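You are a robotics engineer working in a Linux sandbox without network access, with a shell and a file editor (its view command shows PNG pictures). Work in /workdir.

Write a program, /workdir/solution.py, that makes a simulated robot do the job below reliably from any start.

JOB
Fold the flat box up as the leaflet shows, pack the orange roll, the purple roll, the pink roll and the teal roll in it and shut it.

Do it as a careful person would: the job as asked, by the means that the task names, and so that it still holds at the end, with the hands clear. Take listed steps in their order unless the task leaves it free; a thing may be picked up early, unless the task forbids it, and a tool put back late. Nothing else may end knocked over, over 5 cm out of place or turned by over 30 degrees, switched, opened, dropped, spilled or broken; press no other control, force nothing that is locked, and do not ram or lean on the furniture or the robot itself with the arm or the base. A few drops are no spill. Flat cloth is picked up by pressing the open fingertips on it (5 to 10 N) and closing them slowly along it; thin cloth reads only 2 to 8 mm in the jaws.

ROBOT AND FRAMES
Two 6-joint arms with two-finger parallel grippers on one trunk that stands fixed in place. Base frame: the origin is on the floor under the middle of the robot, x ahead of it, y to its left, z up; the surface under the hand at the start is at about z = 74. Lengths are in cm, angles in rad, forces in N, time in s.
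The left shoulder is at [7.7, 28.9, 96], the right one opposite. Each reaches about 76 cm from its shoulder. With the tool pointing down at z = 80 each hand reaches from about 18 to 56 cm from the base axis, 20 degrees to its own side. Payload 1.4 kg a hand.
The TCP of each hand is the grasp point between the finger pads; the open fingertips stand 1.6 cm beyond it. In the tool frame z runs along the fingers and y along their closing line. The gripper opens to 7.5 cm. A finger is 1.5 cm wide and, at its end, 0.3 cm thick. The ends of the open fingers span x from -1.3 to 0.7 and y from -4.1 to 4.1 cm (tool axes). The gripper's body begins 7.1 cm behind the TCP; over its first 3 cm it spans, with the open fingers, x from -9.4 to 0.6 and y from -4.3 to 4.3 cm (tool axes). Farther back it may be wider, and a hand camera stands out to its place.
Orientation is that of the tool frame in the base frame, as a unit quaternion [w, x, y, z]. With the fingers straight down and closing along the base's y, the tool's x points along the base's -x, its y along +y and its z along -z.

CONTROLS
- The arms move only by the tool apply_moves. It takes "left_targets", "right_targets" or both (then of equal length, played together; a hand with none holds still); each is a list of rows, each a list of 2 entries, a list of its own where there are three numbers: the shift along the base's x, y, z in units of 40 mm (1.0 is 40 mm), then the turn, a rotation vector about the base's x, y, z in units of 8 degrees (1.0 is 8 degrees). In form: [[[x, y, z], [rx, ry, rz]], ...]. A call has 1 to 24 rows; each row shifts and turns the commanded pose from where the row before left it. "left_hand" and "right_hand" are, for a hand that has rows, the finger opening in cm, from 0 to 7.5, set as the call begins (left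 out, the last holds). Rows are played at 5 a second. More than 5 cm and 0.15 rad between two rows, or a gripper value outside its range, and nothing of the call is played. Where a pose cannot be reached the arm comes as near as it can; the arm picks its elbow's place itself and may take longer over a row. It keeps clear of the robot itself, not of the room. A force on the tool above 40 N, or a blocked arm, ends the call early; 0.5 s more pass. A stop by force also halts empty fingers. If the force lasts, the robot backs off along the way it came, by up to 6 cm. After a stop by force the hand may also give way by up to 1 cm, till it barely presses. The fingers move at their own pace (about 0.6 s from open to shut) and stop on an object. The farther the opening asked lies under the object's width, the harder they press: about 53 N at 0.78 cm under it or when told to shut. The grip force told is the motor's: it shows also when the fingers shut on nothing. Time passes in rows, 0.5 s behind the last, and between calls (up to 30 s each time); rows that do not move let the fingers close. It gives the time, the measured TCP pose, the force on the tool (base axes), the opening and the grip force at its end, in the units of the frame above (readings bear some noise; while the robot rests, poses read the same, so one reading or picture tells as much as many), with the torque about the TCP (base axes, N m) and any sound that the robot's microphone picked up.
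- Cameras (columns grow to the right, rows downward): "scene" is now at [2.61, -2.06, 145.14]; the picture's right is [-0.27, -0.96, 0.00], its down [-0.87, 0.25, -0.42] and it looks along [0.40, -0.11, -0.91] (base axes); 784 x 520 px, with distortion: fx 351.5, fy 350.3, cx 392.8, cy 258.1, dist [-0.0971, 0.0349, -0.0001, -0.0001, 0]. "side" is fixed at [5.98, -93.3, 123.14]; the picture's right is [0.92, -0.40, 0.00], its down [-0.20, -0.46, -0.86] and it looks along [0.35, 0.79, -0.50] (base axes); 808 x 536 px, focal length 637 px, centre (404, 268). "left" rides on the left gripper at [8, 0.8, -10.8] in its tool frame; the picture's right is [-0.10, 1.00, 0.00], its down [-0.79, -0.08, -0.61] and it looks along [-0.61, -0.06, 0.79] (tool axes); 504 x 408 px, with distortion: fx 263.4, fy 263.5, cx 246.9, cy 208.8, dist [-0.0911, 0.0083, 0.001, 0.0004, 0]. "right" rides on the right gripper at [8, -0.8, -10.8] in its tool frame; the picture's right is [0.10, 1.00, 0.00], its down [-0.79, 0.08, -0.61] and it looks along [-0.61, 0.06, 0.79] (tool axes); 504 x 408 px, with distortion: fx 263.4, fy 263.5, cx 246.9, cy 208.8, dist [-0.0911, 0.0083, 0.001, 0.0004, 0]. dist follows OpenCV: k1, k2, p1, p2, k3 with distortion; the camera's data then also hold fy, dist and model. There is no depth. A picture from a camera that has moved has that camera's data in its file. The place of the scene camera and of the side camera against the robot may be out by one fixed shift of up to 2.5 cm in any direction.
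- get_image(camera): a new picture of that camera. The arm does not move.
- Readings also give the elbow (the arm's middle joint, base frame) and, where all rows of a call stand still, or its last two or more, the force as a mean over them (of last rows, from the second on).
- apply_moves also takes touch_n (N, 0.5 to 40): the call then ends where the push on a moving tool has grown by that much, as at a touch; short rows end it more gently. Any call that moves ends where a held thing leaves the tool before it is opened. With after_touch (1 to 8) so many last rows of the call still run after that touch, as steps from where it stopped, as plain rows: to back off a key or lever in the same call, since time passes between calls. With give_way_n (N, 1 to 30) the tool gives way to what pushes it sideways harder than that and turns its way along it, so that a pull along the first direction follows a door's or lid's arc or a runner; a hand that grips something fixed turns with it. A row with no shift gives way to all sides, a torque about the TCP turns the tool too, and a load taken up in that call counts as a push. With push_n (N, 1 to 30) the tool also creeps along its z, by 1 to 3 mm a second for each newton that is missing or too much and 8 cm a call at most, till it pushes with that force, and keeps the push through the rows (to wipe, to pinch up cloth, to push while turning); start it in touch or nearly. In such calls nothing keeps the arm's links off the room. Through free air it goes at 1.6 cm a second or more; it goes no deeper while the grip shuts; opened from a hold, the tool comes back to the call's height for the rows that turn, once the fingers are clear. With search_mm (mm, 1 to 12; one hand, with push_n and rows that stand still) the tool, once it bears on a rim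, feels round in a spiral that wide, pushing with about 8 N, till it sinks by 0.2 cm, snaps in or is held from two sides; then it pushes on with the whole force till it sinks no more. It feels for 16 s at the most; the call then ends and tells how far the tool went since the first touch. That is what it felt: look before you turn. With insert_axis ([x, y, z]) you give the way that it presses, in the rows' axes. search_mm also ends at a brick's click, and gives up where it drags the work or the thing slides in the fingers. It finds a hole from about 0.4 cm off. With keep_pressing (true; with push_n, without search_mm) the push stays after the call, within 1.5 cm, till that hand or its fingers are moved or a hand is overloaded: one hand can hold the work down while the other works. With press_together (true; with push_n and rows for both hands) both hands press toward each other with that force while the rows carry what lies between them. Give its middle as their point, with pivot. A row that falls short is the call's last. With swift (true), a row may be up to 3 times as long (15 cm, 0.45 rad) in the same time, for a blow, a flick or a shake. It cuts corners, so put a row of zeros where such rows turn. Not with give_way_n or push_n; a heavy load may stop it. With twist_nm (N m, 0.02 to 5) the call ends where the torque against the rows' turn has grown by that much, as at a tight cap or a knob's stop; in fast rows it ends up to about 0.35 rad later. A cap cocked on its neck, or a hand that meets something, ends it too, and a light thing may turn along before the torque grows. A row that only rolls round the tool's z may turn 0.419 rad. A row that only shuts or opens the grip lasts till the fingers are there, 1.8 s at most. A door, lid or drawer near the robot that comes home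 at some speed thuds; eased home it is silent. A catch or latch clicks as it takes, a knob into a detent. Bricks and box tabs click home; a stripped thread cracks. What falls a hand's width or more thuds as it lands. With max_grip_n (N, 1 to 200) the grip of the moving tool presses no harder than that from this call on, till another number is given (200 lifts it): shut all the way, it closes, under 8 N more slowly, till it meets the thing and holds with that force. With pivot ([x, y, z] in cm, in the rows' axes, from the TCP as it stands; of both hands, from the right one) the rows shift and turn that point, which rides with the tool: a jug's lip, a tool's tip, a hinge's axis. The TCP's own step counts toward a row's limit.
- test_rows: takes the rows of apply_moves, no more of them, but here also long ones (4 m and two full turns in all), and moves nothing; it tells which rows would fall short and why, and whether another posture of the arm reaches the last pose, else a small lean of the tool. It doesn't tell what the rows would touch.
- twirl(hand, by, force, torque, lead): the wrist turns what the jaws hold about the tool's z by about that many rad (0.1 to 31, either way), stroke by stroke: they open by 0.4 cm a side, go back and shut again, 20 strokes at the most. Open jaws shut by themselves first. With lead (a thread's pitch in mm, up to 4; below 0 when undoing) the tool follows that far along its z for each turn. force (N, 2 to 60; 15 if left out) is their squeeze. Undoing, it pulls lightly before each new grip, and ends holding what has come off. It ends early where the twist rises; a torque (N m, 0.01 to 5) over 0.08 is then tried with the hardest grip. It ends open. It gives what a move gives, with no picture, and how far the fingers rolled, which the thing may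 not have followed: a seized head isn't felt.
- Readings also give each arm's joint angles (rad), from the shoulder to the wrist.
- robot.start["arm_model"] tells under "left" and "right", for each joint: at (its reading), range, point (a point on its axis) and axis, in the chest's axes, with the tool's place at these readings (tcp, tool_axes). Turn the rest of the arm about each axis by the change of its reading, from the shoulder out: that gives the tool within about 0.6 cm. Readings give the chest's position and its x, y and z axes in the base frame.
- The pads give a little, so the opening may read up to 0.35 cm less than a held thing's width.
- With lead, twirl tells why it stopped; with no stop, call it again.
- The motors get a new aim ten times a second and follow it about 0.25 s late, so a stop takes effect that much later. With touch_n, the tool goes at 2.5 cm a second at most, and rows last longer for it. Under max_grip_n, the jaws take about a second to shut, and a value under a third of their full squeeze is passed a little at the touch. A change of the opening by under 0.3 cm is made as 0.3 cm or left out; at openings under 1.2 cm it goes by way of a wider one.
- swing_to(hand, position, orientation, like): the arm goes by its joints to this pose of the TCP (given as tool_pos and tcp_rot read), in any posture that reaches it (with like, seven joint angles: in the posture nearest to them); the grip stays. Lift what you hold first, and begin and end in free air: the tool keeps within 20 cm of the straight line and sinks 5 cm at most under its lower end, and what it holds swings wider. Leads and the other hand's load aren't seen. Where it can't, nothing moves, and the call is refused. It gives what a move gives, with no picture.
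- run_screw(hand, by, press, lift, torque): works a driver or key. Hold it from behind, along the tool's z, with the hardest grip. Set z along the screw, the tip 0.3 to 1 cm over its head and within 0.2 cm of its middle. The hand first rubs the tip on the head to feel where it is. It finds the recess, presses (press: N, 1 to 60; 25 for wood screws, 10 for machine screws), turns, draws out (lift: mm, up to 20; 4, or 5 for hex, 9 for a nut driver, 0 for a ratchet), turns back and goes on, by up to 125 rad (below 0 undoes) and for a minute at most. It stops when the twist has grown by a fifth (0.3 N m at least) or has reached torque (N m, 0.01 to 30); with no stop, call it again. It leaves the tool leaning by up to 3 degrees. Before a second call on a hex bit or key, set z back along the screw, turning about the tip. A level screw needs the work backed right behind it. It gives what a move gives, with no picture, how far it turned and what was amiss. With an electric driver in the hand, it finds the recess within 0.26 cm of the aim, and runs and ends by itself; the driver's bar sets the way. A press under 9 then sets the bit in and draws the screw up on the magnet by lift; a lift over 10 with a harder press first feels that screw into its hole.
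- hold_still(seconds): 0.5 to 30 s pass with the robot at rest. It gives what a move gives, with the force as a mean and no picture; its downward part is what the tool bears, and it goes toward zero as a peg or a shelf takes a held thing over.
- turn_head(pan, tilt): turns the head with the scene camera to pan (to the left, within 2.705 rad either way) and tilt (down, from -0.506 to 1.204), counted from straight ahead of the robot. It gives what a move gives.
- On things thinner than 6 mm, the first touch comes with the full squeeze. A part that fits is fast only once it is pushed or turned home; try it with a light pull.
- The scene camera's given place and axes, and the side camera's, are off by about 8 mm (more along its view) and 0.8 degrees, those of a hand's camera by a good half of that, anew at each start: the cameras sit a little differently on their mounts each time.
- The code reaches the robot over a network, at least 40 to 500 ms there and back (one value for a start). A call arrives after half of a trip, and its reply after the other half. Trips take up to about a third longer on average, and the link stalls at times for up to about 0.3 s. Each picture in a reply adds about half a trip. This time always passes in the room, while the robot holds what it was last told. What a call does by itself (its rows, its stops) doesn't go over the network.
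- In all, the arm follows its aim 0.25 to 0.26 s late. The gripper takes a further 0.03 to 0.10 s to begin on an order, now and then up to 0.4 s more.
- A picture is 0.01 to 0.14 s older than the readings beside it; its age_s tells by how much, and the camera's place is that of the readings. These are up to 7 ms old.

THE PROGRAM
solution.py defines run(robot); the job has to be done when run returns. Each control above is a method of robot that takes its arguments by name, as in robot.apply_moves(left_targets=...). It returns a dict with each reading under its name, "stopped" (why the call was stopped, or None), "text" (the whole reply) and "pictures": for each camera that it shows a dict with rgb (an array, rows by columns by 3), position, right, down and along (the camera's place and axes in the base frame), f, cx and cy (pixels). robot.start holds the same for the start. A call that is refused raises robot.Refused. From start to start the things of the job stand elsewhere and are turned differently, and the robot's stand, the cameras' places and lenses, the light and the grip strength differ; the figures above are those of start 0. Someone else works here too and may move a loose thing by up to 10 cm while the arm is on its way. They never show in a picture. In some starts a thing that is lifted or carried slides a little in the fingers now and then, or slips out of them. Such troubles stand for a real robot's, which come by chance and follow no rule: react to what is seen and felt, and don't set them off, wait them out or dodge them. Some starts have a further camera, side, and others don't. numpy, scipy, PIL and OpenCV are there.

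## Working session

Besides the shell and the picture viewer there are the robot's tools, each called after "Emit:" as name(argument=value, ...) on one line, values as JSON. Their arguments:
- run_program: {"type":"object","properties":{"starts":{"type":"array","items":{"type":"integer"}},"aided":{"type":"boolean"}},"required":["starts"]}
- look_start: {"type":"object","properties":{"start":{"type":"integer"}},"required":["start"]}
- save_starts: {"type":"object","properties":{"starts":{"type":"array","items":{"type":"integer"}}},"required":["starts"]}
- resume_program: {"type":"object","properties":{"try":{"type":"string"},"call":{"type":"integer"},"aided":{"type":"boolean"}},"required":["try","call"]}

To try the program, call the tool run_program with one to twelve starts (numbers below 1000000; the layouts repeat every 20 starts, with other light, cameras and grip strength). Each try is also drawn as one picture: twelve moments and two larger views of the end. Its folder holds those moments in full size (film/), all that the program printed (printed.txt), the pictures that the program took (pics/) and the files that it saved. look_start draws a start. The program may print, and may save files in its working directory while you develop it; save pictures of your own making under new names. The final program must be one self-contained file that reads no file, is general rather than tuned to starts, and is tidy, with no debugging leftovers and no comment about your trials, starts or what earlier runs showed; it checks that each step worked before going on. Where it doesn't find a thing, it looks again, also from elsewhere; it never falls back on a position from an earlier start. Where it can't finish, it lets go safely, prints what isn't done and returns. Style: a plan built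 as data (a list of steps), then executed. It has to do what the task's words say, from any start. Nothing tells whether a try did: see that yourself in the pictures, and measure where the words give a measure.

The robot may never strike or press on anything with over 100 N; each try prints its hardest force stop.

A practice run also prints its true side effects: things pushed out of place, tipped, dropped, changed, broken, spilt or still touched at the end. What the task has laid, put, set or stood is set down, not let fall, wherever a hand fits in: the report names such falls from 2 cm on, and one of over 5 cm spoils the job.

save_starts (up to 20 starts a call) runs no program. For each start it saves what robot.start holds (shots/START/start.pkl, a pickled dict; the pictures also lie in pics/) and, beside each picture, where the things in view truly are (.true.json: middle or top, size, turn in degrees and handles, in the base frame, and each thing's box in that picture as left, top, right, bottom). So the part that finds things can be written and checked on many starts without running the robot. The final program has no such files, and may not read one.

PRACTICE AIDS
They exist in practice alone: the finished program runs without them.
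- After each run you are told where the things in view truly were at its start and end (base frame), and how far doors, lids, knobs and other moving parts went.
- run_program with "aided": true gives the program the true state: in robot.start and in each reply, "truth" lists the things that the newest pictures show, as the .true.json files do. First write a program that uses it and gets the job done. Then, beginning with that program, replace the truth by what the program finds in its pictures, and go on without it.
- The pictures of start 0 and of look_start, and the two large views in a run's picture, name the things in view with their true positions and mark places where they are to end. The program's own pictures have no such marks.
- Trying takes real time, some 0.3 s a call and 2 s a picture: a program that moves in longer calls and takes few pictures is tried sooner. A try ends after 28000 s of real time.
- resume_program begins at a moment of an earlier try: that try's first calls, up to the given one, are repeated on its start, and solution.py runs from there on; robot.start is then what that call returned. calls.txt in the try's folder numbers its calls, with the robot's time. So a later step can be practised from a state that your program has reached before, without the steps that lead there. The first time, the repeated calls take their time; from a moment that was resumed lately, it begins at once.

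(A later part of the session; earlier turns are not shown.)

```bash
cd /workdir && cat src/a_geom.py src/b_vision.py
```

```text
import copy

import cv2
import numpy as np
from scipy.spatial.transform import Rotation

# ---------------------------------------------------------------- geometry
# Lengths are in cm. Hinge angles and leans are in degrees, joint angles in radians.

TABLE = 74.0
X, Y, UP = np.eye(3)
HANDS = ("left", "right")


class Failed(Exception):
    """A step did not work."""


def vec(*values):
    return np.array(values, float)


def unit(v):
    return v / (np.linalg.norm(v, axis=-1, keepdims=True) + 1e-12)


def sin(degrees):
    return np.sin(np.radians(degrees))


def cos(degrees):
    return np.cos(np.radians(degrees))


def turn(axis, degrees):
    return cv2.Rodrigues(np.asarray(axis, float) * np.radians(degrees))[0]


def rotation_vector(R):
    return Rotation.from_matrix(R).as_rotvec()


def about(k, radians):
    """Rotations about base axis k, for an array of angles."""
    i, j = (k + 1) % 3, (k + 2) % 3
    R = np.zeros(np.shape(radians) + (3, 3))
    R[..., k, k] = 1
    R[..., i, i] = R[..., j, j] = np.cos(radians)
    R[..., j, i] = np.sin(radians)
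    R[..., i, j] = -R[..., j, i]
    return R


def between(a, b, t):
    """The pose a share t of the way from pose a to pose b."""
    return a[0] + (b[0] - a[0]) * t, cv2.Rodrigues(rotation_vector(b[1] @ a[1].T) * t)[0] @ a[1]


# ---------------------------------------------------------------- the arms' shape

SHOULDER, UPPER_ARM, FOREARM, WRIST = vec(2, 0, 0), vec(0, 0, 26.4), vec(24.5, 0, 6), vec(7.4, 0, 0)
WRIST_TO_TCP = vec(4.4, 0, 16.63)
TOOL_AT_ZERO = np.array([[0, 0, 1.0], [0, 1, 0], [-1, 0, 0]])
LOWEST = vec(-2.58, -1.536, -1.536, -1.536, -1.536, -2.059)
HIGHEST = vec(2.58, 2.059, 1.483, 1.536, 1.536, 2.059)
STRETCHED = vec(0, 0, .52, 0, 0, 0)     # plans keep this far from the lowest angles, where the elbow is straight
TIP = 1.8
WIDE = 7.4

# Balls (x, y, z, radius; tool axes) that cover a finger, counted from its pad, and the rest of the hand.
FINGER_BALLS = np.array([(x, y, z, r) for xs, y, z, r in (
    ((0,), .2, 1.0, .8), ((-.3, -1.6), .3, -.3, 1.0), ((-.4, -2.1, -3.5), .5, -2.0, 1.25),
    ((-.6, -3, -5.2), .9, -3.9, 1.5), ((-.7, -3.2, -5.7, -8), 1.2, -5.9, 1.7)) for x in xs])
HAND_BALLS = np.array([(x, y, -8.3, 2.4) for x in (-1.4, -4.4, -7.4) for y in (-2.4, 2.4)]
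                      + [(-4.4, 0, z, 3.3) for z in (-10.5, -13.5, -16.5)]
                      + [(1, 0, -12.3, 1.5), (3.5, 0, -12.3, 1.5), (6, 0, -12.3, 1.5), (8.6, 0, -12.1, 2.4)])
LINK_RADII = vec(4.2, 4.2, 4.2, 4.2, 4.2, 4.2, 4.2, 4.2, 4.6, 5.4, 4.4)
UPPER_BALLS = slice(2 * len(FINGER_BALLS), 2 * len(FINGER_BALLS) + 4)


class Linkage:
    """Kinematics of one arm. Joints are counted from the pose with the upper arm up and the hand ahead."""

    def __init__(self, base):
        self.base = base

    def frames(self, q):
        """Joint places, joint axes and the tool's pose."""
        yaw = about(2, q[..., 0])
        upper, fore, pitch = (yaw @ about(1, q[..., 1:n].sum(-1)) for n in (2, 3, 4))
        R = pitch @ about(2, q[..., 4]) @ about(0, q[..., 5]) @ TOOL_AT_ZERO
        shoulder = self.base + yaw @ SHOULDER
        elbow = shoulder + upper @ UPPER_ARM
        bend = elbow + fore @ FOREARM
        wrist = bend + pitch @ WRIST
        places = np.stack([self.base + 0 * wrist, shoulder, elbow, bend, wrist, wrist], -2)
        axes = np.stack([yaw[..., 2], yaw[..., 1], yaw[..., 1], yaw[..., 1], pitch[..., 2], R[..., 2]], -2)
        return places, axes, wrist + R @ WRIST_TO_TCP, R

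    def pose(self, q):
        return self.frames(q)[2:]

    def jacobian(self, q, point=None):
        places, axes, p, _ = self.frames(q)
        return np.vstack([np.cross(axes, (p if point is None else point) - places).T, axes.T])

    def joints(self, p, R):
        """The joints for a pose; beyond its length the arm is stretched toward it."""
        w = p - R @ WRIST_TO_TCP - self.base
        yaw = np.arctan2(w[..., 1], w[..., 0])
        M = about(2, -yaw) @ R @ TOOL_AT_ZERO.T
        pitch = np.arctan2(-M[..., 2, 0], M[..., 0, 0])
        out = np.hypot(w[..., 0], w[..., 1]) - SHOULDER[0] - WRIST[0] * np.cos(pitch)
        up = w[..., 2] + WRIST[0] * np.sin(pitch)
        a, b = UPPER_ARM[2], np.linalg.norm(FOREARM)
        c = (out ** 2 + up ** 2 - a * a - b * b) / (2 * a * b)
        bend = np.arccos(np.clip(c, -1, .99))
        shoulder = np.arctan2(out, up) - np.arctan2(b * np.sin(bend), a + b * np.cos(bend))
        elbow = bend - np.arctan2(FOREARM[0], FOREARM[2])
        return np.stack([yaw, shoulder, elbow, pitch - shoulder - elbow,
                         np.arcsin(np.clip(M[..., 1, 0], -1, 1)), np.arctan2(-M[..., 1, 2], M[..., 1, 1])], -1)

    def balls(self, q, opening):
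        """Centres and radii of balls that cover the arm: the fingers first, the camera last."""
        places, axes, p, R = self.frames(q)
        shoulder, elbow, bend, wrist = (places[..., k, :] for k in (1, 2, 3, 4))
        crook = elbow + about(2, q[..., 0]) @ about(1, q[..., 1] + q[..., 2]) @ vec(3, 0, 5.5)
        links = [shoulder + (elbow - shoulder) * t for t in (0, .25, .5, .75, 1)]
        links += [crook + (bend - crook) * t for t in (0, .25, .5, .75, 1)] + [wrist + 6.8 * axes[..., 4, :]]
        finger = FINGER_BALLS + [0, opening / 2, 0, 0]
        hand = np.vstack([finger, finger * [1, -1, 1, 1], HAND_BALLS])
        on_hand = p[..., None, :] + hand[:, :3] @ np.swapaxes(R, -1, -2)
        n = 2 * len(finger)
        centres = np.concatenate([on_hand[..., :n, :], np.stack(links, -2), on_hand[..., n:, :]], -2)
        return centres, np.r_[hand[:n, 3], LINK_RADII, hand[n:, 3]]


# ---------------------------------------------------------------- the box's shape
# Box axes: the origin is in the middle of the base, on the table; y points to the front wall,
# x to the side that is called far.

HALF = 0.15


def mirrored(outline):
    return [(-x, y) for x, y in outline[::-1]]


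SIDE = [(8.15, -8.3), (12.07, -8.3), (12.07, 8.3), (8.15, 8.3)]
FRONT_EAR = [(8.38, 8.3), (11.9, 8.3), (11.9, 11.45), (10.95, 13.3), (8.38, 13.3)]
BACK_EAR = [(8.38, -12.9), (10.95, -12.9), (11.9, -11.1), (11.9, -8.3), (8.38, -8.3)]
WING = [(7.7, -28.25), (10.8, -27.05), (10.8, -16.5), (10.3, -15.4), (9.4, -14.3), (8.5, -13.6), (7.7, -13.25)]
SLOTS = [[(x, 7.85), (x + 3.6, 7.85), (x + 3.6, 8.2), (x, 8.2)] for x in (-6.3, 2.7)]

# Each panel on the flat blank: its parent, the middle of its crease, the way it points from there,
# its outline (counter-clockwise) and which sides of that outline are cut edges.
PANELS = {
    "base": (None, None, None, [(-8.15, -8.66), (8.15, -8.66), (8.15, 8.67), (-8.15, 8.67)], ()),
    "far side": ("base", (8.15, 0), X, SIDE, (1,)),
    "near side": ("base", (-8.15, 0), -X, mirrored(SIDE), (1,)),
    "far front ear": ("far side", (10.15, 8.3), Y, FRONT_EAR, (1, 2, 3, 4)),
    "near front ear": ("near side", (-10.15, 8.3), Y, mirrored(FRONT_EAR), (0, 1, 2, 4)),
    "far back ear": ("far side", (10.15, -8.3), -Y, BACK_EAR, (0, 1, 2, 4)),
    "near back ear": ("near side", (-10.15, -8.3), -Y, mirrored(BACK_EAR), (1, 2, 3, 4)),
    "front wall": ("base", (0, 8.67), Y, [(-8.2, 8.67), (8.2, 8.67), (8.2, 12.56), (-8.2, 12.56)], (1, 3)),
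    "wall top": ("front wall", (0, 12.56), Y, [(-7.85, 12.56), (7.85, 12.56), (7.85, 13.24), (-7.85, 13.24)], (1, 3)),
    "inner wall": ("wall top", (0, 13.24), Y, [(-7.85, 13.24), (7.85, 13.24), (7.55, 16.95), (-7.55, 16.95)], (1, 2, 3)),
    "back wall": ("base", (0, -8.66), -Y, [(-8.15, -12.58), (8.15, -12.58), (8.15, -8.66), (-8.15, -8.66)], (1, 3)),
    "lid": ("back wall", (0, -12.58), -Y, [(-7.7, -28.85), (7.7, -28.85), (7.7, -12.58), (-7.7, -12.58)], ()),
    "far wing": ("lid", (7.7, -21.5), X, WING, (0, 1, 2, 3, 4, 5)),
    "near wing": ("lid", (-7.7, -21.5), -X, mirrored(WING), (0, 1, 2, 3, 4, 5)),
    "flap": ("lid", (0, -28.85), -Y, [(-6.05, -31.95), (6.05, -31.95), (7.2, -28.85), (-7.2, -28.85)], (0, 1, 3)),
}
NAMES = list(PANELS)


def family(name):
    """A panel and all that hang on it."""
    return [name] + [n for child in NAMES if PANELS[child][0] == name for n in family(child)]


def panel_planes():
    """Each panel as the planes (normal, offset) round it, its two faces first, and which of them are cut."""
    planes, cut = np.zeros((len(NAMES), 9, 4)), np.zeros((len(NAMES), 9), bool)
    planes[:] = (0, 0, 1, HALF)
    planes[:, 1] = (0, 0, -1, HALF)
    for k, name in enumerate(NAMES):
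        outline = np.array(PANELS[name][3])
        along = unit(np.roll(outline, -1, 0) - outline)
        normal = np.c_[along[:, 1], -along[:, 0]]
        planes[k, 2:2 + len(outline)] = np.c_[normal, np.zeros(len(outline)), (normal * outline).sum(1)]
        cut[k, [2 + i for i in PANELS[name][4]]] = True
    return planes, cut


def edge_points(step=0.4):
    """Points on both rims of all edges but the tabs', with their tangents and their panels' numbers."""
    edges = [(k, PANELS[n][3], i) for k, n in enumerate(NAMES) for i in range(len(PANELS[n][3]))]
    edges += [(0, slot[::-1], i) for slot in SLOTS for i in (0, 2)]
    points, tangents, owners = [], [], []
    for k, outline, i in edges:
        a, b = vec(*outline[i], 0), vec(*outline[(i + 1) % len(outline)], 0)
        length = np.linalg.norm(b - a)
        count = max(1, int((length - .4) / step))
        for t in (np.arange(count) + .5) / count * (length - .4) + .2:
            point = a + unit(b - a) * t
            for z in () if point[1] > 16.9 and 2.6 < abs(point[0]) < 6.4 else (HALF, -HALF):
                points.append(point + UP * z)
                tangents.append(unit(b - a))
                owners.append(k)
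    return np.array(points), np.array(tangents), np.array(owners)


PLANES, CUT = panel_planes()
EDGE_POINTS, EDGE_TANGENTS, EDGE_OWNERS = edge_points()


class Box:
    """Where the box lies (x, y, heading) and how far each crease is folded."""

    def __init__(self, place, angles=None):
        self.place = np.array(place, float)
        self.angles = dict(angles or {name: 0.0 for name in NAMES[1:]})
        self.R = turn(UP, self.place[2])
        self.origin = vec(*self.place[:2], TABLE)
        frames = {"base": (self.R, self.origin + UP * HALF)}
        for name in NAMES[1:]:
            parent, crease, way = PANELS[name][:3]
            R, shift = frames[parent]
            Q, crease = turn(np.cross(way, UP), self.angles[name]), vec(*crease, 0)
            frames[name] = R @ Q, shift + R @ (crease - Q @ crease)
        self.turns, self.shifts = (np.array([frames[n][i] for n in NAMES]) for i in (0, 1))

    def folded(self, changes):
        return Box(self.place, {**self.angles, **changes})

    def at(self, point):
        """A point in box axes, in the base frame."""
        return self.origin + np.asarray(point, float) @ self.R.T

    def on(self, name, point):
        """A point of a panel, given as on the flat blank, in the base frame."""
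        k = NAMES.index(name)
        return self.shifts[k] + np.asarray(point, float) @ self.turns[k].T

    def crease(self, name):
        """The middle and the axis of a panel's crease."""
        _, middle, way = PANELS[name][:3]
        return self.on(name, vec(*middle, 0)), self.turns[NAMES.index(name)] @ np.cross(way, UP)

    def planes(self):
        normals = PLANES[..., :3] @ self.turns.transpose(0, 2, 1)
        return normals, PLANES[..., 3] + (normals * self.shifts[:, None]).sum(-1)

    def distances(self, points):
        """About how far points are from each panel."""
        normals, offsets = self.planes()
        out = (points @ normals.reshape(-1, 3).T).reshape(points.shape[:-1] + offsets.shape) - offsets
        return np.hypot(np.maximum(out[..., :2].max(-1), 0), np.maximum(out[..., 2:].max(-1), 0))

    def cast(self, eye, rays):
        """What rays meet (0 nothing, 1 a cut edge, 2 a face of the card) and how far away."""
        normals, offsets = self.planes()
        slope = (rays @ normals.reshape(-1, 3).T).reshape((-1,) + offsets.shape) + 1e-12
        t = (offsets - normals @ eye) / slope
        entry = np.where(slope < 0, t, -np.inf)
        depth = entry.max(-1)
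        depth[(depth > np.where(slope > 0, t, np.inf).min(-1)) | (depth < 0)] = np.inf
        rows, first = np.arange(len(rays)), depth.argmin(1)
        depth, plane = depth[rows, first], entry[rows, first].argmax(1)
        kind = np.where(np.isinf(depth), 0, np.where(CUT[first, plane], 1, 2))
        spot = (eye + rays * np.where(kind > 0, depth, 0)[:, None] - self.origin) @ self.R
        for slot in SLOTS:
            kind[(first == 0) & ((spot[:, :2] > slot[0]) & (spot[:, :2] < slot[2])).all(1)] = 1
        return kind, depth


# ---------------------------------------------------------------- pictures

def sample(image, pixels):
    """The image's values at pixels, which have two leading axes."""
    pixels = np.asarray(pixels, np.float32)
    return cv2.remap(image, pixels[..., 0], pixels[..., 1], cv2.INTER_LINEAR, borderMode=cv2.BORDER_REPLICATE)


class View:
    """A picture with its camera. Balls stand for the arms in it."""

    def __init__(self, picture):
        self.rgb = np.asarray(picture["rgb"])
        self.eye = np.array(picture["position"], float)
        self.R = Rotation.from_matrix(np.array([picture[k] for k in ("right", "down", "along")]).T).as_matrix()
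        self.focal = vec(picture["f"], picture.get("fy", picture["f"]))
        self.centre = vec(picture["cx"], picture["cy"])
        self.lens = np.array(picture.get("dist", [0] * 5), float)
        self.size = np.array(self.rgb.shape[1::-1])
        self.balls = np.zeros((0, 3)), np.zeros(0)
        smooth = cv2.GaussianBlur(self.rgb.astype(np.float32), (0, 0), .7)
        self.brown, self.light = smooth[..., 0] - smooth[..., 2], smooth.mean(-1)

    def shift(self, change):
        self.eye = self.eye + change[:3]
        self.R = cv2.Rodrigues(np.array(change[3:6]))[0] @ self.R

    def project(self, points):
        q = (points - self.eye) @ self.R
        u = q[..., :2] / np.maximum(q[..., 2:], 1e-3)
        u = u * np.minimum(1, 1.7 / (np.linalg.norm(u, axis=-1, keepdims=True) + 1e-9))
        r = (u * u).sum(-1, keepdims=True)
        k1, k2, p1, p2, k3 = self.lens
        tilt = vec(p2, p1)
        return (u * (1 + r * (k1 + r * (k2 + r * k3)) + 2 * (u @ tilt)[..., None]) + r * tilt) * self.focal + self.centre

    def on_plane(self, pixels, z):
        K = np.array([[self.focal[0], 0, self.centre[0]], [0, self.focal[1], self.centre[1]], [0, 0, 1]])
        u = cv2.undistortPointsIter(np.array(pixels, float).reshape(-1, 1, 2), K, self.lens, None, None, (3, 30, 1e-7))
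        rays = np.c_[u[:, 0], np.ones(len(u))] @ self.R.T
        return self.eye + rays * ((z - self.eye[2]) / rays[:, 2:])

    def sees(self, points, border=5):
        """Whether points are in the picture and not behind an arm."""
        pixels = self.project(points)
        rays, centres = unit(points - self.eye), self.balls[0] - self.eye
        along = rays @ centres.T
        hidden = ((centres ** 2).sum(1) - along ** 2 < self.balls[1] ** 2) & (along > 0)
        hidden &= along - self.balls[1] < np.linalg.norm(points - self.eye, axis=1)[:, None]
        return (pixels > border).all(1) & (pixels < self.size - border - 1).all(1) & ~hidden.any(1)


# The outline of a finger as its camera sees it: x, distance beyond the pad, z (tool axes).
FINGER_BACK = np.array([(.55, .07, 1.56), (.55, .28, 1.56), (.55, .75, -1.1), (.55, 2.34, -4.9)])
FINGER_PAD = np.array([(.3, .07, 1.8), (-.7, .07, 1.73), (-1.4, .07, 1.07), (-4.2, .07, -3.07)])


def mount_shift(view, pose, opening):
    """How far a hand camera sits off its told place (tool axes), found from the fingers' outline."""
    points, tangents = [], []
    for side in (-1, 1):
        for line, way in ((FINGER_BACK, 1), (FINGER_PAD, -1)):
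            line = (line + [0, opening / 2, 0]) * [1, side, 1]
            for a, b in zip(line, line[1:]):
                count = int(np.clip(np.linalg.norm(b - a) * 6, 2, 14))
                points += [a + (b - a) * (i + .5) / count for i in range(count)]
                tangents += [unit(b - a) * way * side] * count
    p, R = pose
    points, tangents = np.array(points) @ R.T + p, np.array(tangents) @ R.T
    normals = unit(view.project(points + .05 * tangents) - view.project(points))[:, ::-1] * [1, -1]
    light = np.log(view.light + 40)
    best = np.zeros(3)
    for step, count, width in ((.17, 10, 3), (.05, 4, 1.5), (.02, 3, 1.2)):
        shifts = best + np.stack(np.meshgrid(*[np.arange(-count, count + 1) * step] * 3), -1).reshape(-1, 3)
        pixels = view.project(points - (shifts @ R.T)[:, None])
        rise = sample(light, pixels + normals * width) - sample(light, pixels - normals * width)
        best = shifts[np.clip(rise, -.2, .4).mean(1).argmax()]
    steps = np.arange(-3, 3.1, .25)
    for _ in range(2):
        pixels = view.project(points - R @ best)
        rise = np.maximum(np.diff(sample(view.light, pixels[:, None] + normals[:, None] * steps[:, None])), 1e-3) ** 2
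        offsets = (rise * (steps[1:] - .125)).sum(1) / rise.sum(1)
        J = ((view.project(points - R @ best - .01 * R.T[:, None]) - pixels) * normals).sum(-1).T / .01
        weight = 1 / (1 + (offsets / .7) ** 2)
        best = best + np.linalg.solve((J.T * weight) @ J, (J.T * weight) @ offsets)
    return best


def card_edges(view, box, names=NAMES):
    """Points where the card's brown should end in the picture, the pixel ways out of it, and their panels."""
    pick = np.isin(EDGE_OWNERS, [NAMES.index(n) for n in names])
    owners = EDGE_OWNERS[pick]
    points = np.einsum("nij,nj->ni", box.turns[owners], EDGE_POINTS[pick]) + box.shifts[owners]
    tangents = np.einsum("nij,nj->ni", box.turns[owners], EDGE_TANGENTS[pick])
    seen = view.sees(points)
    points, tangents, owners = points[seen], tangents[seen], owners[seen]
    depth = np.linalg.norm(points - view.eye, axis=1)
    across = unit(np.cross(tangents, points - view.eye)) * (depth / view.focal[0])[:, None]
    kinds, depths = box.cast(view.eye, unit(np.concatenate([points + k * across for k in (-1.6, -.3, .3, 1.6)]) - view.eye))
    face, depths = (kinds == 2).reshape(4, -1), depths.reshape(4, -1)
    good = (face[0] == face[1]) & (face[2] == face[3]) & (face[1] != face[2]) & (depths[1:3].min(0) > depth - .5)
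    across *= np.where(face[0], 1, -1)[:, None]
    along = unit(view.project(points + .05 * tangents) - view.project(points))
    normals = along[:, ::-1] * [1, -1]
    normals *= np.sign(((view.project(points + across) - view.project(points)) * normals).sum(1))[:, None]
    return points[good], normals[good], owners[good]


def brown_drop(view, pixels, normals, width=1.5):
    """How sharply the brown ends at pixels; about 0.3 at a clear edge."""
    inside, outside = pixels - normals * width, pixels + normals * width
    return (sample(view.brown, inside) - sample(view.brown, outside)) / (sample(view.light, inside) + 15)


def edge_offsets(view, points, normals, reach):
    """How many pixels from each point the brown really ends, and whether it does."""
    steps = np.arange(-reach, reach + .1, .5)
    pixels = view.project(points)[:, None] + normals[:, None] * steps[:, None]
    drop = brown_drop(view, pixels, normals[:, None])
    best = (np.minimum(drop, .25) + .2 * drop - .08 * (steps / reach) ** 2).argmax(1)
    weight = np.exp(-.5 * ((steps - steps[best, None]) / 1.2) ** 2) * np.maximum(drop, 1e-3) ** 3
    return (weight * steps).sum(1) / weight.sum(1), drop[np.arange(len(best)), best] > .07


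def edge_score(view, box, names, slack=1.5):
    """Evidence for these panels' being as the box has them: edges found count for it, missing ones against."""
    points, normals, _ = card_edges(view, box, names)
    if not len(points):
        return 0.0
    pixels = view.project(points)[:, None] + normals[:, None] * vec(-slack, 0, slack)[:, None]
    drop = (brown_drop(view, pixels, normals[:, None]) * [.8, 1, .8]).max(1)
    return float((np.clip(drop, 0, .2) / .2 - .3).sum())


class Fit:
    """A camera's pose against the box, and some creases, fitted to the card's edges.

    prior is the covariance of the camera's shift and turn; creases gives each free crease's spread.
    """

    def __init__(self, view, box, prior, creases, reaches, start=np.zeros(6), names=NAMES):
        self.view = view = copy.copy(view)
        view.shift(start)
        known = np.diag(np.r_[np.zeros(6), [1 / spread ** 2 for spread in creases.values()]])
        known[:6, :6] = np.linalg.inv(prior)
        total, information, self.agree, self.count = np.r_[start, np.zeros(len(creases))], known, 0, 0
        for reach in reaches:
            points, normals, owners = card_edges(view, box, names)
            if len(points) < 8:
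                break
            offsets, found = edge_offsets(view, points, normals, reach)
            motions = [-axis + 0 * points for axis in np.eye(3)] + [-np.cross(axis, points - view.eye) for axis in np.eye(3)]
            for name in creases:
                middle, axis = box.crease(name)
                moved = np.isin(owners, [NAMES.index(n) for n in family(name)])
                motions.append(np.cross(axis, points - middle) * moved[:, None] * np.radians(1))
            J = ((view.project(points + 1e-4 * np.array(motions)) - view.project(points)) * normals).sum(-1).T / 1e-4
            change = np.zeros(len(total))
            for scale in np.geomspace(reach, max(.7, reach / 6), 6):
                weight = found / (1 + ((offsets - J @ change) / scale) ** 2) ** 2 / (2.5 * scale) ** 2
                information = (J.T * weight) @ J + known
                change = np.linalg.solve(information, (J.T * weight) @ offsets - known @ total)
            total += change
            view.shift(change)
            box = box.folded({n: box.angles[n] + d for n, d in zip(creases, change[6:])})
            self.agree, self.count = int((found & (np.abs(offsets - J @ change) < 1.5)).sum()), len(points)
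        self.box, self.change, spread = box, total[:6], np.linalg.inv(information)
        self.spread, self.spreads = spread[:6, :6], dict(zip(creases, np.sqrt(np.diag(spread)[6:])))
        self.score = edge_score(view, box, NAMES, 1) - self.change @ known[:6, :6] @ self.change

    @property
    def good(self):
        return self.agree >= max(30, .5 * self.count)


def best_fit(view, box, prior, loose, ranges):
    """The best of several fits. loose gives the spread of creases that are about known, ranges the span of the rest."""
    pixels = view.focal[0] * np.sqrt(np.trace(prior[:3, :3]) / np.sum((view.eye - box.origin) ** 2) + np.trace(prior[3:, 3:]))
    reaches = [r for r in (40, 30, 20, 14, 9) if r < 2 * pixels] + [6, 4, 3]
    unsure = {n for name in ranges for n in family(name)}
    starts = [np.zeros(6)]
    if pixels > 12:
        starts += list(np.random.default_rng(0).multivariate_normal(np.zeros(6), prior, 5 if pixels < 35 else 14))
    sure = [n for n in NAMES if n not in unsure]
    fits = [Fit(view, box, prior, loose, reaches, start, names) for start in starts for names in ([sure, NAMES] if ranges else [sure])]
    best = max(fits, key=lambda fit: fit.score)
    free = {**loose, **{name: 8.0 for name in ranges}}
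    for name in list(ranges) * min(2, len(ranges)):
        seed, angles = best, np.arange(ranges[name][0], ranges[name][1] + 1, 2.0)
        scores = np.array([edge_score(seed.view, seed.box.folded({name: a}), family(name)) for a in angles])
        peaks = [i for i in np.argsort(-scores) if scores[i] >= scores[max(0, i - 3):i + 4].max()]
        fits = [Fit(view, seed.box.folded({name: angles[i]}), prior, free, (6, 4, 3), seed.change) for i in peaks[:4]]
        best = max(fits, key=lambda fit: fit.score)
    return best
```

```bash
cd /workdir && cat src/c_robot.py src/d_fold.py
```

```text
# ---------------------------------------------------------------- moving the arms

STIFFNESS = vec(8000, 8000, 8000, 1000, 1000, 1000)        # of the motors, N cm / rad
FLEX = vec(2, 2, 3, 10, 10, 10) * 1e-5                     # of what the motors do not read, rad / N cm
STICTION = vec(.005, -.003, .016, .0115, .014, .012)       # how far friction lets a joint trail, rad
STICTION_BY_REACH = vec(0, .00065, 0, 0, 0, 0)             # more of it for each cm that the wrist is out
MOST_GIVE, MOST_LEAD = .42, 9.3                             # an arm that trails by much more counts as blocked, rad and cm
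SAG = vec(0, .0025, .005, 0, 0, 0)
PLATFORM = vec(-40, -42, 79), vec(16.6, 42, 86)             # corners of the plate that carries the arms
PARKED = {"left": vec(.2, -.3, .4, .9, 0, 0), "right": vec(-1, -.3, .4, .9, 0, 0)}
ERRORS = {"left": slice(3, 9), "right": slice(9, 15), "scene": slice(15, 21)}


class Stopped(Failed):
    """The robot ended a move early."""


def wrench(force, lever=(0, 0, 0)):
    """A force that acts at lever from the TCP."""
    return np.r_[force, np.cross(lever, force)]


def block_distance(points, low, high):
    return np.linalg.norm(np.maximum(np.maximum(low - points, points - high), 0), axis=-1)


def cylinder_distance(points, middle, radius, top):
    out = np.linalg.norm(points[..., :2] - middle, axis=-1) - radius
    return np.hypot(np.maximum(out, 0), np.maximum(points[..., 2] - top, 0))


class Arm(Linkage):
    """One arm. Its true joints are the read ones plus an offset that the hand camera measures."""

    def __init__(self, name, start):
        points = np.array(start["arm_model"][name]["point"]) @ np.array(start["chest axes"]) + start["chest position"]
        super().__init__(vec(*points[0, :2], points[1, 2]))
        self.name = name
        self.offset = np.zeros(6)
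        self.mounts = []
        self.unsure = False
        self.read(start)
        self.accept()
        (p, R), view = self.reading, View(start["pictures"][name])
        self.camera = R.T @ (view.eye - p), R.T @ view.R

    def read(self, reply):
        w, *xyz = reply[self.name + "_tcp_rot"]
        self.reading = vec(*reply[self.name + "_tool_pos"]), Rotation.from_quat([*xyz, w]).as_matrix()
        self.felt = vec(*reply[self.name + "_force"], *np.multiply(reply[self.name + "_torque"], 100))
        self.opening = reply[self.name + "_opening"]
        self.squeeze = reply[self.name + "_finger_force"]

    def accept(self):
        """Take the measured pose as the commanded one, as the robot does after a stop."""
        self.told = self.reading
        self.aim = self.joints(*self.reading)
        self.slack, self.trim, self.load = np.zeros((3, 6))

    @property
    def q(self):
        q = self.joints(*self.reading) + self.offset
        torque = self.jacobian(q).T @ self.felt
        friction = 1.15 * self.stiction(q) * STIFFNESS
        return q + FLEX * (torque - np.clip(torque, -friction, friction))

    @property
    def now(self):
        return self.pose(self.q)

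    @property
    def goal(self):
        return self.aim + self.offset

    def tip_error(self):
        """How far the fingertips are from where they were sent."""
        (p, R), (goal, axes) = self.now, self.pose(self.goal)
        return p - goal + TIP * (R - axes)[:, 2]

    def stiction(self, q):
        return STICTION + STICTION_BY_REACH * max(np.linalg.norm((self.frames(q)[0][4] - self.base)[:2]), 8)

    def margin(self, q, spare=STRETCHED):
        """How far joints are from their limits; negative where they cannot be reached."""
        q = q - self.offset
        return np.minimum(q - LOWEST - spare, HIGHEST - q).min(-1)

    def raised(self, q, by):
        """Joints that have the hand higher up, its fingers swung outward where the reach asks for it."""
        p, R = self.pose(q)
        options = [self.joints(p + UP * by, turn(np.cross(p - self.base, UP) / 45, lean) @ R) for lean in (0, 6, 15, 30, 50)]
        return next((o for o in options if self.margin(o) > .02), q)

    def give(self, q, load):
        """How far the joints yield to a load that the hand exerts."""
        places, axes, p, _ = self.frames(q)
        return (np.cross(axes, p[..., None, :] - places) @ load[:3] + axes @ load[3:]) * (1 / STIFFNESS + FLEX)

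    def command(self, q, load):
        """The pose to command so that the arm, for all its friction, gets to joints q and exerts load there."""
        aim = q - self.offset
        self.slack = np.clip(self.slack + 400 * (aim - self.aim), -1, 1)
        self.aim, self.load = aim, load
        lead = self.give(q, load) + self.slack * self.stiction(q)
        lead /= max(1, np.abs(lead).max() / MOST_GIVE, np.linalg.norm(self.jacobian(q)[:3] @ lead) / MOST_LEAD)
        ahead = aim + lead - SAG + self.trim
        self.told = self.pose(np.clip(ahead, LOWEST + .004, HIGHEST - .004))
        return self.told


class Robot:
    """The two arms, and what is known of the things round them."""

    def __init__(self, api):
        self.api = api
        self.arms = {name: Arm(name, api.start) for name in HANDS}
        self.box = None
        self.leaflet = None
        self.bracing = None
        self.rolls = {}
        self.clicks = 0
        self.scene_error = np.zeros(6)
        self.doubt = np.diag(np.r_[np.zeros(15), 1.5, 1.5, 1.5, .012, .012, .012] ** 2)
        for name, arm in self.arms.items():
            J = arm.jacobian(arm.q)[:3]
            self.doubt[ERRORS[name], ERRORS[name]] = np.linalg.inv(np.diag(np.radians([1.5, 3, 3, 4, 2.5, 2.5]) ** -2) + J.T @ J)

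    def take(self, reply):
        for arm in self.arms.values():
            arm.read(reply)
        self.clicks += str(reply.get("heard")).count("click")
        return reply

    def play(self, paths, grips=None, loads=None, squeeze=None, wait=0, again=2):
        """Play joint paths, one row a point. A hand's load grows to the given one over the first rows."""
        count = max(map(len, paths.values())) + wait
        poses = {}
        for name, path in paths.items():
            arm = self.arms[name]
            if arm.margin(np.array(path), 0).min() < -.05:
                raise Failed(f"the {name} arm cannot reach there")
        for name, path in paths.items():
            arm = self.arms[name]
            before, after = arm.load, (loads or {}).get(name, np.zeros(6))
            shares = np.minimum(1, np.arange(1, count + 1) / min(4, count))[:, None]
            ramp = after if np.ndim(after) == 2 else before + (after - before) * shares
            poses[name] = [arm.told] + [arm.command(path[min(i, len(path) - 1)], ramp[min(i, len(ramp) - 1)])
                                        for i in range(count)]
        rows = {name: [] for name in paths}
        for i in range(count):
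            steps = {name: (p[i + 1][0] - p[i][0], rotation_vector(p[i + 1][1] @ p[i][1].T)) for name, p in poses.items()}
            parts = 1 + int(max(max(np.linalg.norm(a) / 4.5, np.linalg.norm(b) / .14) for a, b in steps.values()))
            for name, (a, b) in steps.items():
                rows[name] += [[list(a / 4 / parts), list(np.degrees(b) / 8 / parts)]] * parts
        options = {name + "_hand": float(np.clip(width, 0, 7.5)) for name, width in (grips or {}).items()}
        if squeeze:
            options["max_grip_n"] = squeeze
        beyond = max(np.linalg.norm(arm.told[0] - arm.pose(arm.aim)[0]) for arm in map(self.arms.get, paths))
        size = 24 if beyond < 7.5 else 2
        for i in range(0, max(map(len, rows.values())), size):
            reply = self.take(self.api.apply_moves(**{n + "_targets": r[i:i + size] for n, r in rows.items()}, **options))
            options = {}
            trouble = reply["stopped"] or next((f"{k}: {v}" for k, v in reply.items() if "out of reach" in k), None)
            if trouble:
                break
        else:
            return reply
        jolt = "force on the tool" in trouble and all(np.linalg.norm(self.arms[name].felt[:3]) < 12 for name in paths)
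        self.recover(trouble, bool(reply["stopped"]), paths)
        if not again or not (jolt or "left the tool" in trouble):
            raise Stopped(trouble)
        rest = {name: path[np.abs(np.array(path) - self.arms[name].q).sum(1).argmin():] for name, path in paths.items()}
        return self.play(rest, grips, loads, squeeze, wait, again - 1)

    def recover(self, trouble, both, paths):
        """Take up the commands again after a stop, and with them the press of a hand that held the box."""
        holder = self.bracing if both and self.bracing and self.bracing.name not in paths else None
        hold = holder and (holder.goal, holder.load)
        for name, arm in self.arms.items():
            if both or name in paths or name in trouble:
                arm.accept()
                arm.unsure |= "reach" in trouble
        for share in (.5, 1) if holder else ():
            self.play({holder.name: [hold[0]]}, loads={holder.name: share * hold[1]}, wait=2)

    def move(self, arm, *poses, step=1.5, swing=5, grip=None, load=None, **options):
        """Move one hand through poses on straight lines, by step cm or swing degrees a row at most."""
        path, last = [], arm.pose(arm.goal)
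        for pose in poses or [last]:
            angle = np.degrees(np.linalg.norm(rotation_vector(pose[1] @ last[1].T)))
            count = max(1, int(np.ceil(max(np.linalg.norm(pose[0] - last[0]) / step, angle / swing))))
            path += [arm.joints(*between(last, pose, (i + 1) / count)) for i in range(count)]
            last = pose
        return self.play({arm.name: path}, None if grip is None else {arm.name: grip},
                         None if load is None else {arm.name: load}, **options)

    def settle(self, arm, within=.12, tries=4, most=.03):
        """Trim the command until the hand is where it was sent."""
        for _ in range(tries):
            error = arm.goal - arm.q
            effects = arm.jacobian(arm.q, arm.now[0] + TIP * arm.now[1][:, 2]) * error * vec(1, 1, 1, 8, 8, 8)[:, None]
            if np.linalg.norm(effects.sum(1)) < within:
                return
            wrong = np.linalg.norm(effects, axis=0) > within / 2
            arm.trim = np.clip(arm.trim + error * (wrong & (arm.slack * np.sign(error) > .9)), -most, most)
            arm.slack = np.where(wrong, np.sign(error), arm.slack)
            self.move(arm, load=arm.load, wait=1)

    def land(self, arm, pose, gap=.6):
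        """Lower the hand in short steps until it touches; how much higher than pose it does."""
        self.move(arm, lifted(pose, gap), step=.5, wait=1)
        for height in np.arange(gap, -2.5, -.3):
            p, R = arm.now
            above = (p - pose[0] + TIP * (R - pose[1])[:, 2])[2]
            if arm.felt[2] > 5.5 or above > height + .85:
                return above
            self.move(arm, lifted(pose, height - .3), wait=1)
        raise Failed("the fingers found nothing to stand on")

    def rise(self, arm, by=5):
        self.play({arm.name: [arm.raised(arm.goal, height) for height in np.linspace(0, by, int(by) + 1)[1:]]})

    def other(self, arm):
        return self.arms["left" if arm.name == "right" else "right"]

    def clearance(self, arm, q, opening, box=None, touching=(), other=True, press=0, graze=1):
        """How far the arm stays from everything at joints q. The fingers may be on the panels named in touching."""
        centres, radii = arm.balls(q, opening)
        soft = centres[..., 2:] - TABLE
        if box or self.box:
            soft = np.concatenate([soft, (box or self.box).distances(centres)], -1)
        if touching:
            soft[..., :2 * len(FINGER_BALLS), :] += np.where(np.isin(["base"] + NAMES, ["base", *touching]), np.inf, graze)
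        soft = soft.min(-1)
        as_told = arm.balls(q - arm.offset + arm.give(q, wrench(-1.2 * press * UP)), opening)[0]
        gaps = [soft, block_distance(centres, *PLATFORM) - .5, block_distance(as_told, *PLATFORM) - .5]
        own = np.linalg.norm(centres[..., None, :] - centres[..., None, UPPER_BALLS, :], axis=-1).min(-1) - 6.5
        own[..., UPPER_BALLS.start:UPPER_BALLS.stop + 7] = np.inf
        gaps.append(own)
        if self.leaflet is not None:
            gaps.append((centres - self.leaflet[0]) @ self.leaflet[1])
        for place in self.rolls.values():
            gaps.append(cylinder_distance(centres, place, ROLL_RADIUS + .8 * ("rolls" not in touching), ROLL_FLOOR + ROLL_HEIGHT))
            gaps[-1][..., :2 * len(FINGER_BALLS)] += np.inf if "rolls" in touching else 0
        if other is not False:
            partner = self.other(arm)
            joints, width = (partner.goal[None], partner.opening) if other is True else (other, WIDE)
            places, sizes = partner.balls(joints, width)
            places, sizes = places.reshape(-1, 3), np.tile(sizes, len(places))
            squares = (centres ** 2).sum(-1)[..., None] + (places ** 2).sum(-1) - 2 * centres @ places.T
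            gaps.append((np.sqrt(np.maximum(squares, 0)) - sizes).min(-1) - 2.7)
        return (np.min(gaps, 0) - radii).min(-1)

    def travel(self, arm, pose, grip=None):
        """Go to a pose through free air, round whatever is in the way."""
        start, end = arm.goal, arm.joints(*pose)
        if arm.margin(end, 0) < -.03:
            raise Failed(f"the {arm.name} arm cannot reach there")
        width = max(arm.opening, grip or 0)

        def line(*stops):
            return np.concatenate([np.linspace(a, b, 2 + int(np.abs((b - a) * vec(55, 45, 40, 30, 28, 22)).max() / 2.5))[1:]
                                   for a, b in zip(stops, stops[1:])])

        raised = arm.raised
        ends = self.clearance(arm, np.array([start, end]), width)
        routes = [()] + [(raised(start, a), raised(end, b)) for a, b in ((4, 4), (9, 9), (3, 14), (14, 3), (18, 18))]
        random = np.random.default_rng(0)
        for _ in range(150):
            via = np.clip(raised((start + end) / 2, 8) + random.normal(0, .4, 6), LOWEST + .1, HIGHEST - .1)
            routes.append((raised(start, random.uniform(0, 14)), via, raised(end, random.uniform(0, 14))))
        best = -np.inf, None
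        for route in routes:
            path = line(start, *route, end)
            steps = np.arange(1, len(path) + 1)
            wanted = np.minimum(2.5, np.minimum(ends[0] - .2 + .2 * steps, ends[1] - .4 + .2 * steps[::-1]))
            spare = (self.clearance(arm, path, width) - wanted).min()
            best = max(best, (spare, path), key=lambda pair: pair[0])
            if spare >= 0:
                break
        if best[0] < -1.5:
            raise Failed(f"no free way for the {arm.name} hand")
        arm.trim = np.zeros(6)
        self.play({arm.name: best[1]}, None if grip is None else {arm.name: grip}, wait=2)
        if arm.unsure:
            *xyz, w = Rotation.from_matrix(arm.told[1]).as_quat()
            self.take(self.api.swing_to(hand=arm.name, position=list(arm.told[0]), orientation=[w, *xyz]))
            arm.unsure = False

    def park(self, arm):
        self.travel(arm, arm.pose(PARKED[arm.name]), WIDE)

    def make_way(self, arm, poses):
        """Park the other hand if it is near any of these poses."""
        partner = self.other(arm)
        q = arm.joints(np.array([p for p, _ in poses]), np.array([R for _, R in poses]))
        centres = [each.balls(joints, WIDE)[0].reshape(-1, 3) for each, joints in ((arm, q), (partner, partner.goal))]
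        if np.linalg.norm(centres[0][:, None] - centres[1], axis=-1).min() < 18:
            self.park(partner)

    # ------------------------------------------------------------ looking

    def view(self, camera):
        """A new picture. A hand camera's pose is corrected by all that is known of its arm."""
        view = View(self.api.get_image(camera=camera)["pictures"][camera])
        if camera in self.arms:
            arm = self.arms[camera]
            place, axes = arm.camera
            arm.reading = placed(view.eye, view.R @ axes.T, place)
            if len(arm.mounts) < 5 and (arm.opening > 5 or not arm.mounts):
                arm.mounts.append(mount_shift(view, arm.reading, arm.opening))
            p, R = arm.now
            view.eye, view.R = p + R @ (place + np.median(arm.mounts, 0)), R @ axes
        else:
            view.shift(self.scene_error)
        balls = [[part[:-4 if name == camera else None] for part in arm.balls(arm.q, arm.opening)]
                 for name, arm in self.arms.items()]
        view.balls = np.vstack([b[0] for b in balls]), np.concatenate([b[1] for b in balls]) + .1
        return view

    def look(self, camera, ranges=None, slid=.6, view=None):
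        """Measure the box with a camera, and with it that camera's own errors.

        ranges gives for each crease in doubt the span that its angle may lie in;
        slid is how far the box may have moved.
        """
        view, box, ranges = view or self.view(camera), self.box, ranges or {}
        link = np.zeros((6, 21))
        link[:, :3] = -np.array([[*X, 0, 0, 0], [*Y, 0, 0, 0], np.radians([*np.cross(UP, view.eye - box.origin), *UP])]).T
        arm = self.arms.get(camera)
        link[:, ERRORS[camera]] = arm.jacobian(arm.q, view.eye) if arm else np.eye(6)
        loose = {name: 3.0 for name in NAMES[1:] if box.angles[name] and name not in ranges}
        tries = []
        for far in (slid, 2.5 + slid):
            doubt = self.doubt + np.diag(np.r_[far, far, 3 * far, np.zeros(18)] ** 2)
            prior = link @ doubt @ link.T + np.diag(vec(.15, .15, .15, .007, .007, .007) ** 2)
            fit = best_fit(view, box, prior, loose if arm else {}, ranges)
            tries.append((fit.score - 8 * len(tries), fit, doubt, prior))
            if fit.agree > .8 * fit.count:
                break
        _, fit, doubt, prior = max(tries, key=lambda each: each[0])
        self.seen = fit
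        if not fit.good:
            raise Failed("the box is not seen where it should be")
        gain = doubt @ link.T @ np.linalg.inv(prior)
        change = gain @ fit.change
        self.doubt = doubt - gain @ (prior - fit.spread) @ gain.T
        for name, each in self.arms.items():
            each.offset = each.offset + change[ERRORS[name]]
        self.scene_error = self.scene_error + change[ERRORS["scene"]]
        self.box = Box(box.place + change[:3], fit.box.angles)
        return fit


# ---------------------------------------------------------------- placing a hand

def tool(line, roll=0, lean=0, flip=1):
    """Fingers down and closing along the level way line. roll lifts the finger on that side,
    lean swings the fingers to the left of line, and flip = -1 puts the camera on the other side."""
    y = line * flip
    return turn(np.cross(line, UP), roll) @ turn(line, lean) @ np.c_[np.cross(UP, y), y, -UP]


def placed(point, R, tip=(0, 0, TIP)):
    """The pose that brings a point of the tool to a point in the room."""
    return point - R @ np.asarray(tip, float), R


def lifted(pose, by):
    return pose[0] + UP * by, pose[1]


def merit(robot, arm, poses, opening=WIDE, **options):
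    """How well the arm takes all these poses: negative if one is out of reach or not clear."""
    q = arm.joints(np.array([p for p, _ in poses]), np.array([R for _, R in poses]))
    margin = arm.margin(q).min()
    if margin < 0 or np.abs(np.diff(q[:, 5])).max(initial=0) > 2.5:
        return margin - 9
    return min(margin * 10 - .4, robot.clearance(arm, q, opening, **{'touching': NAMES, **options}).min())


def choose(options, rate, what):
    """The option with the highest rating, which has to be positive."""
    options = list(options)
    ratings = [rate(option) for option in options]
    if max(ratings) <= 0:
        raise Failed(f"no way to {what}")
    return options[int(np.argmax(ratings))]
```

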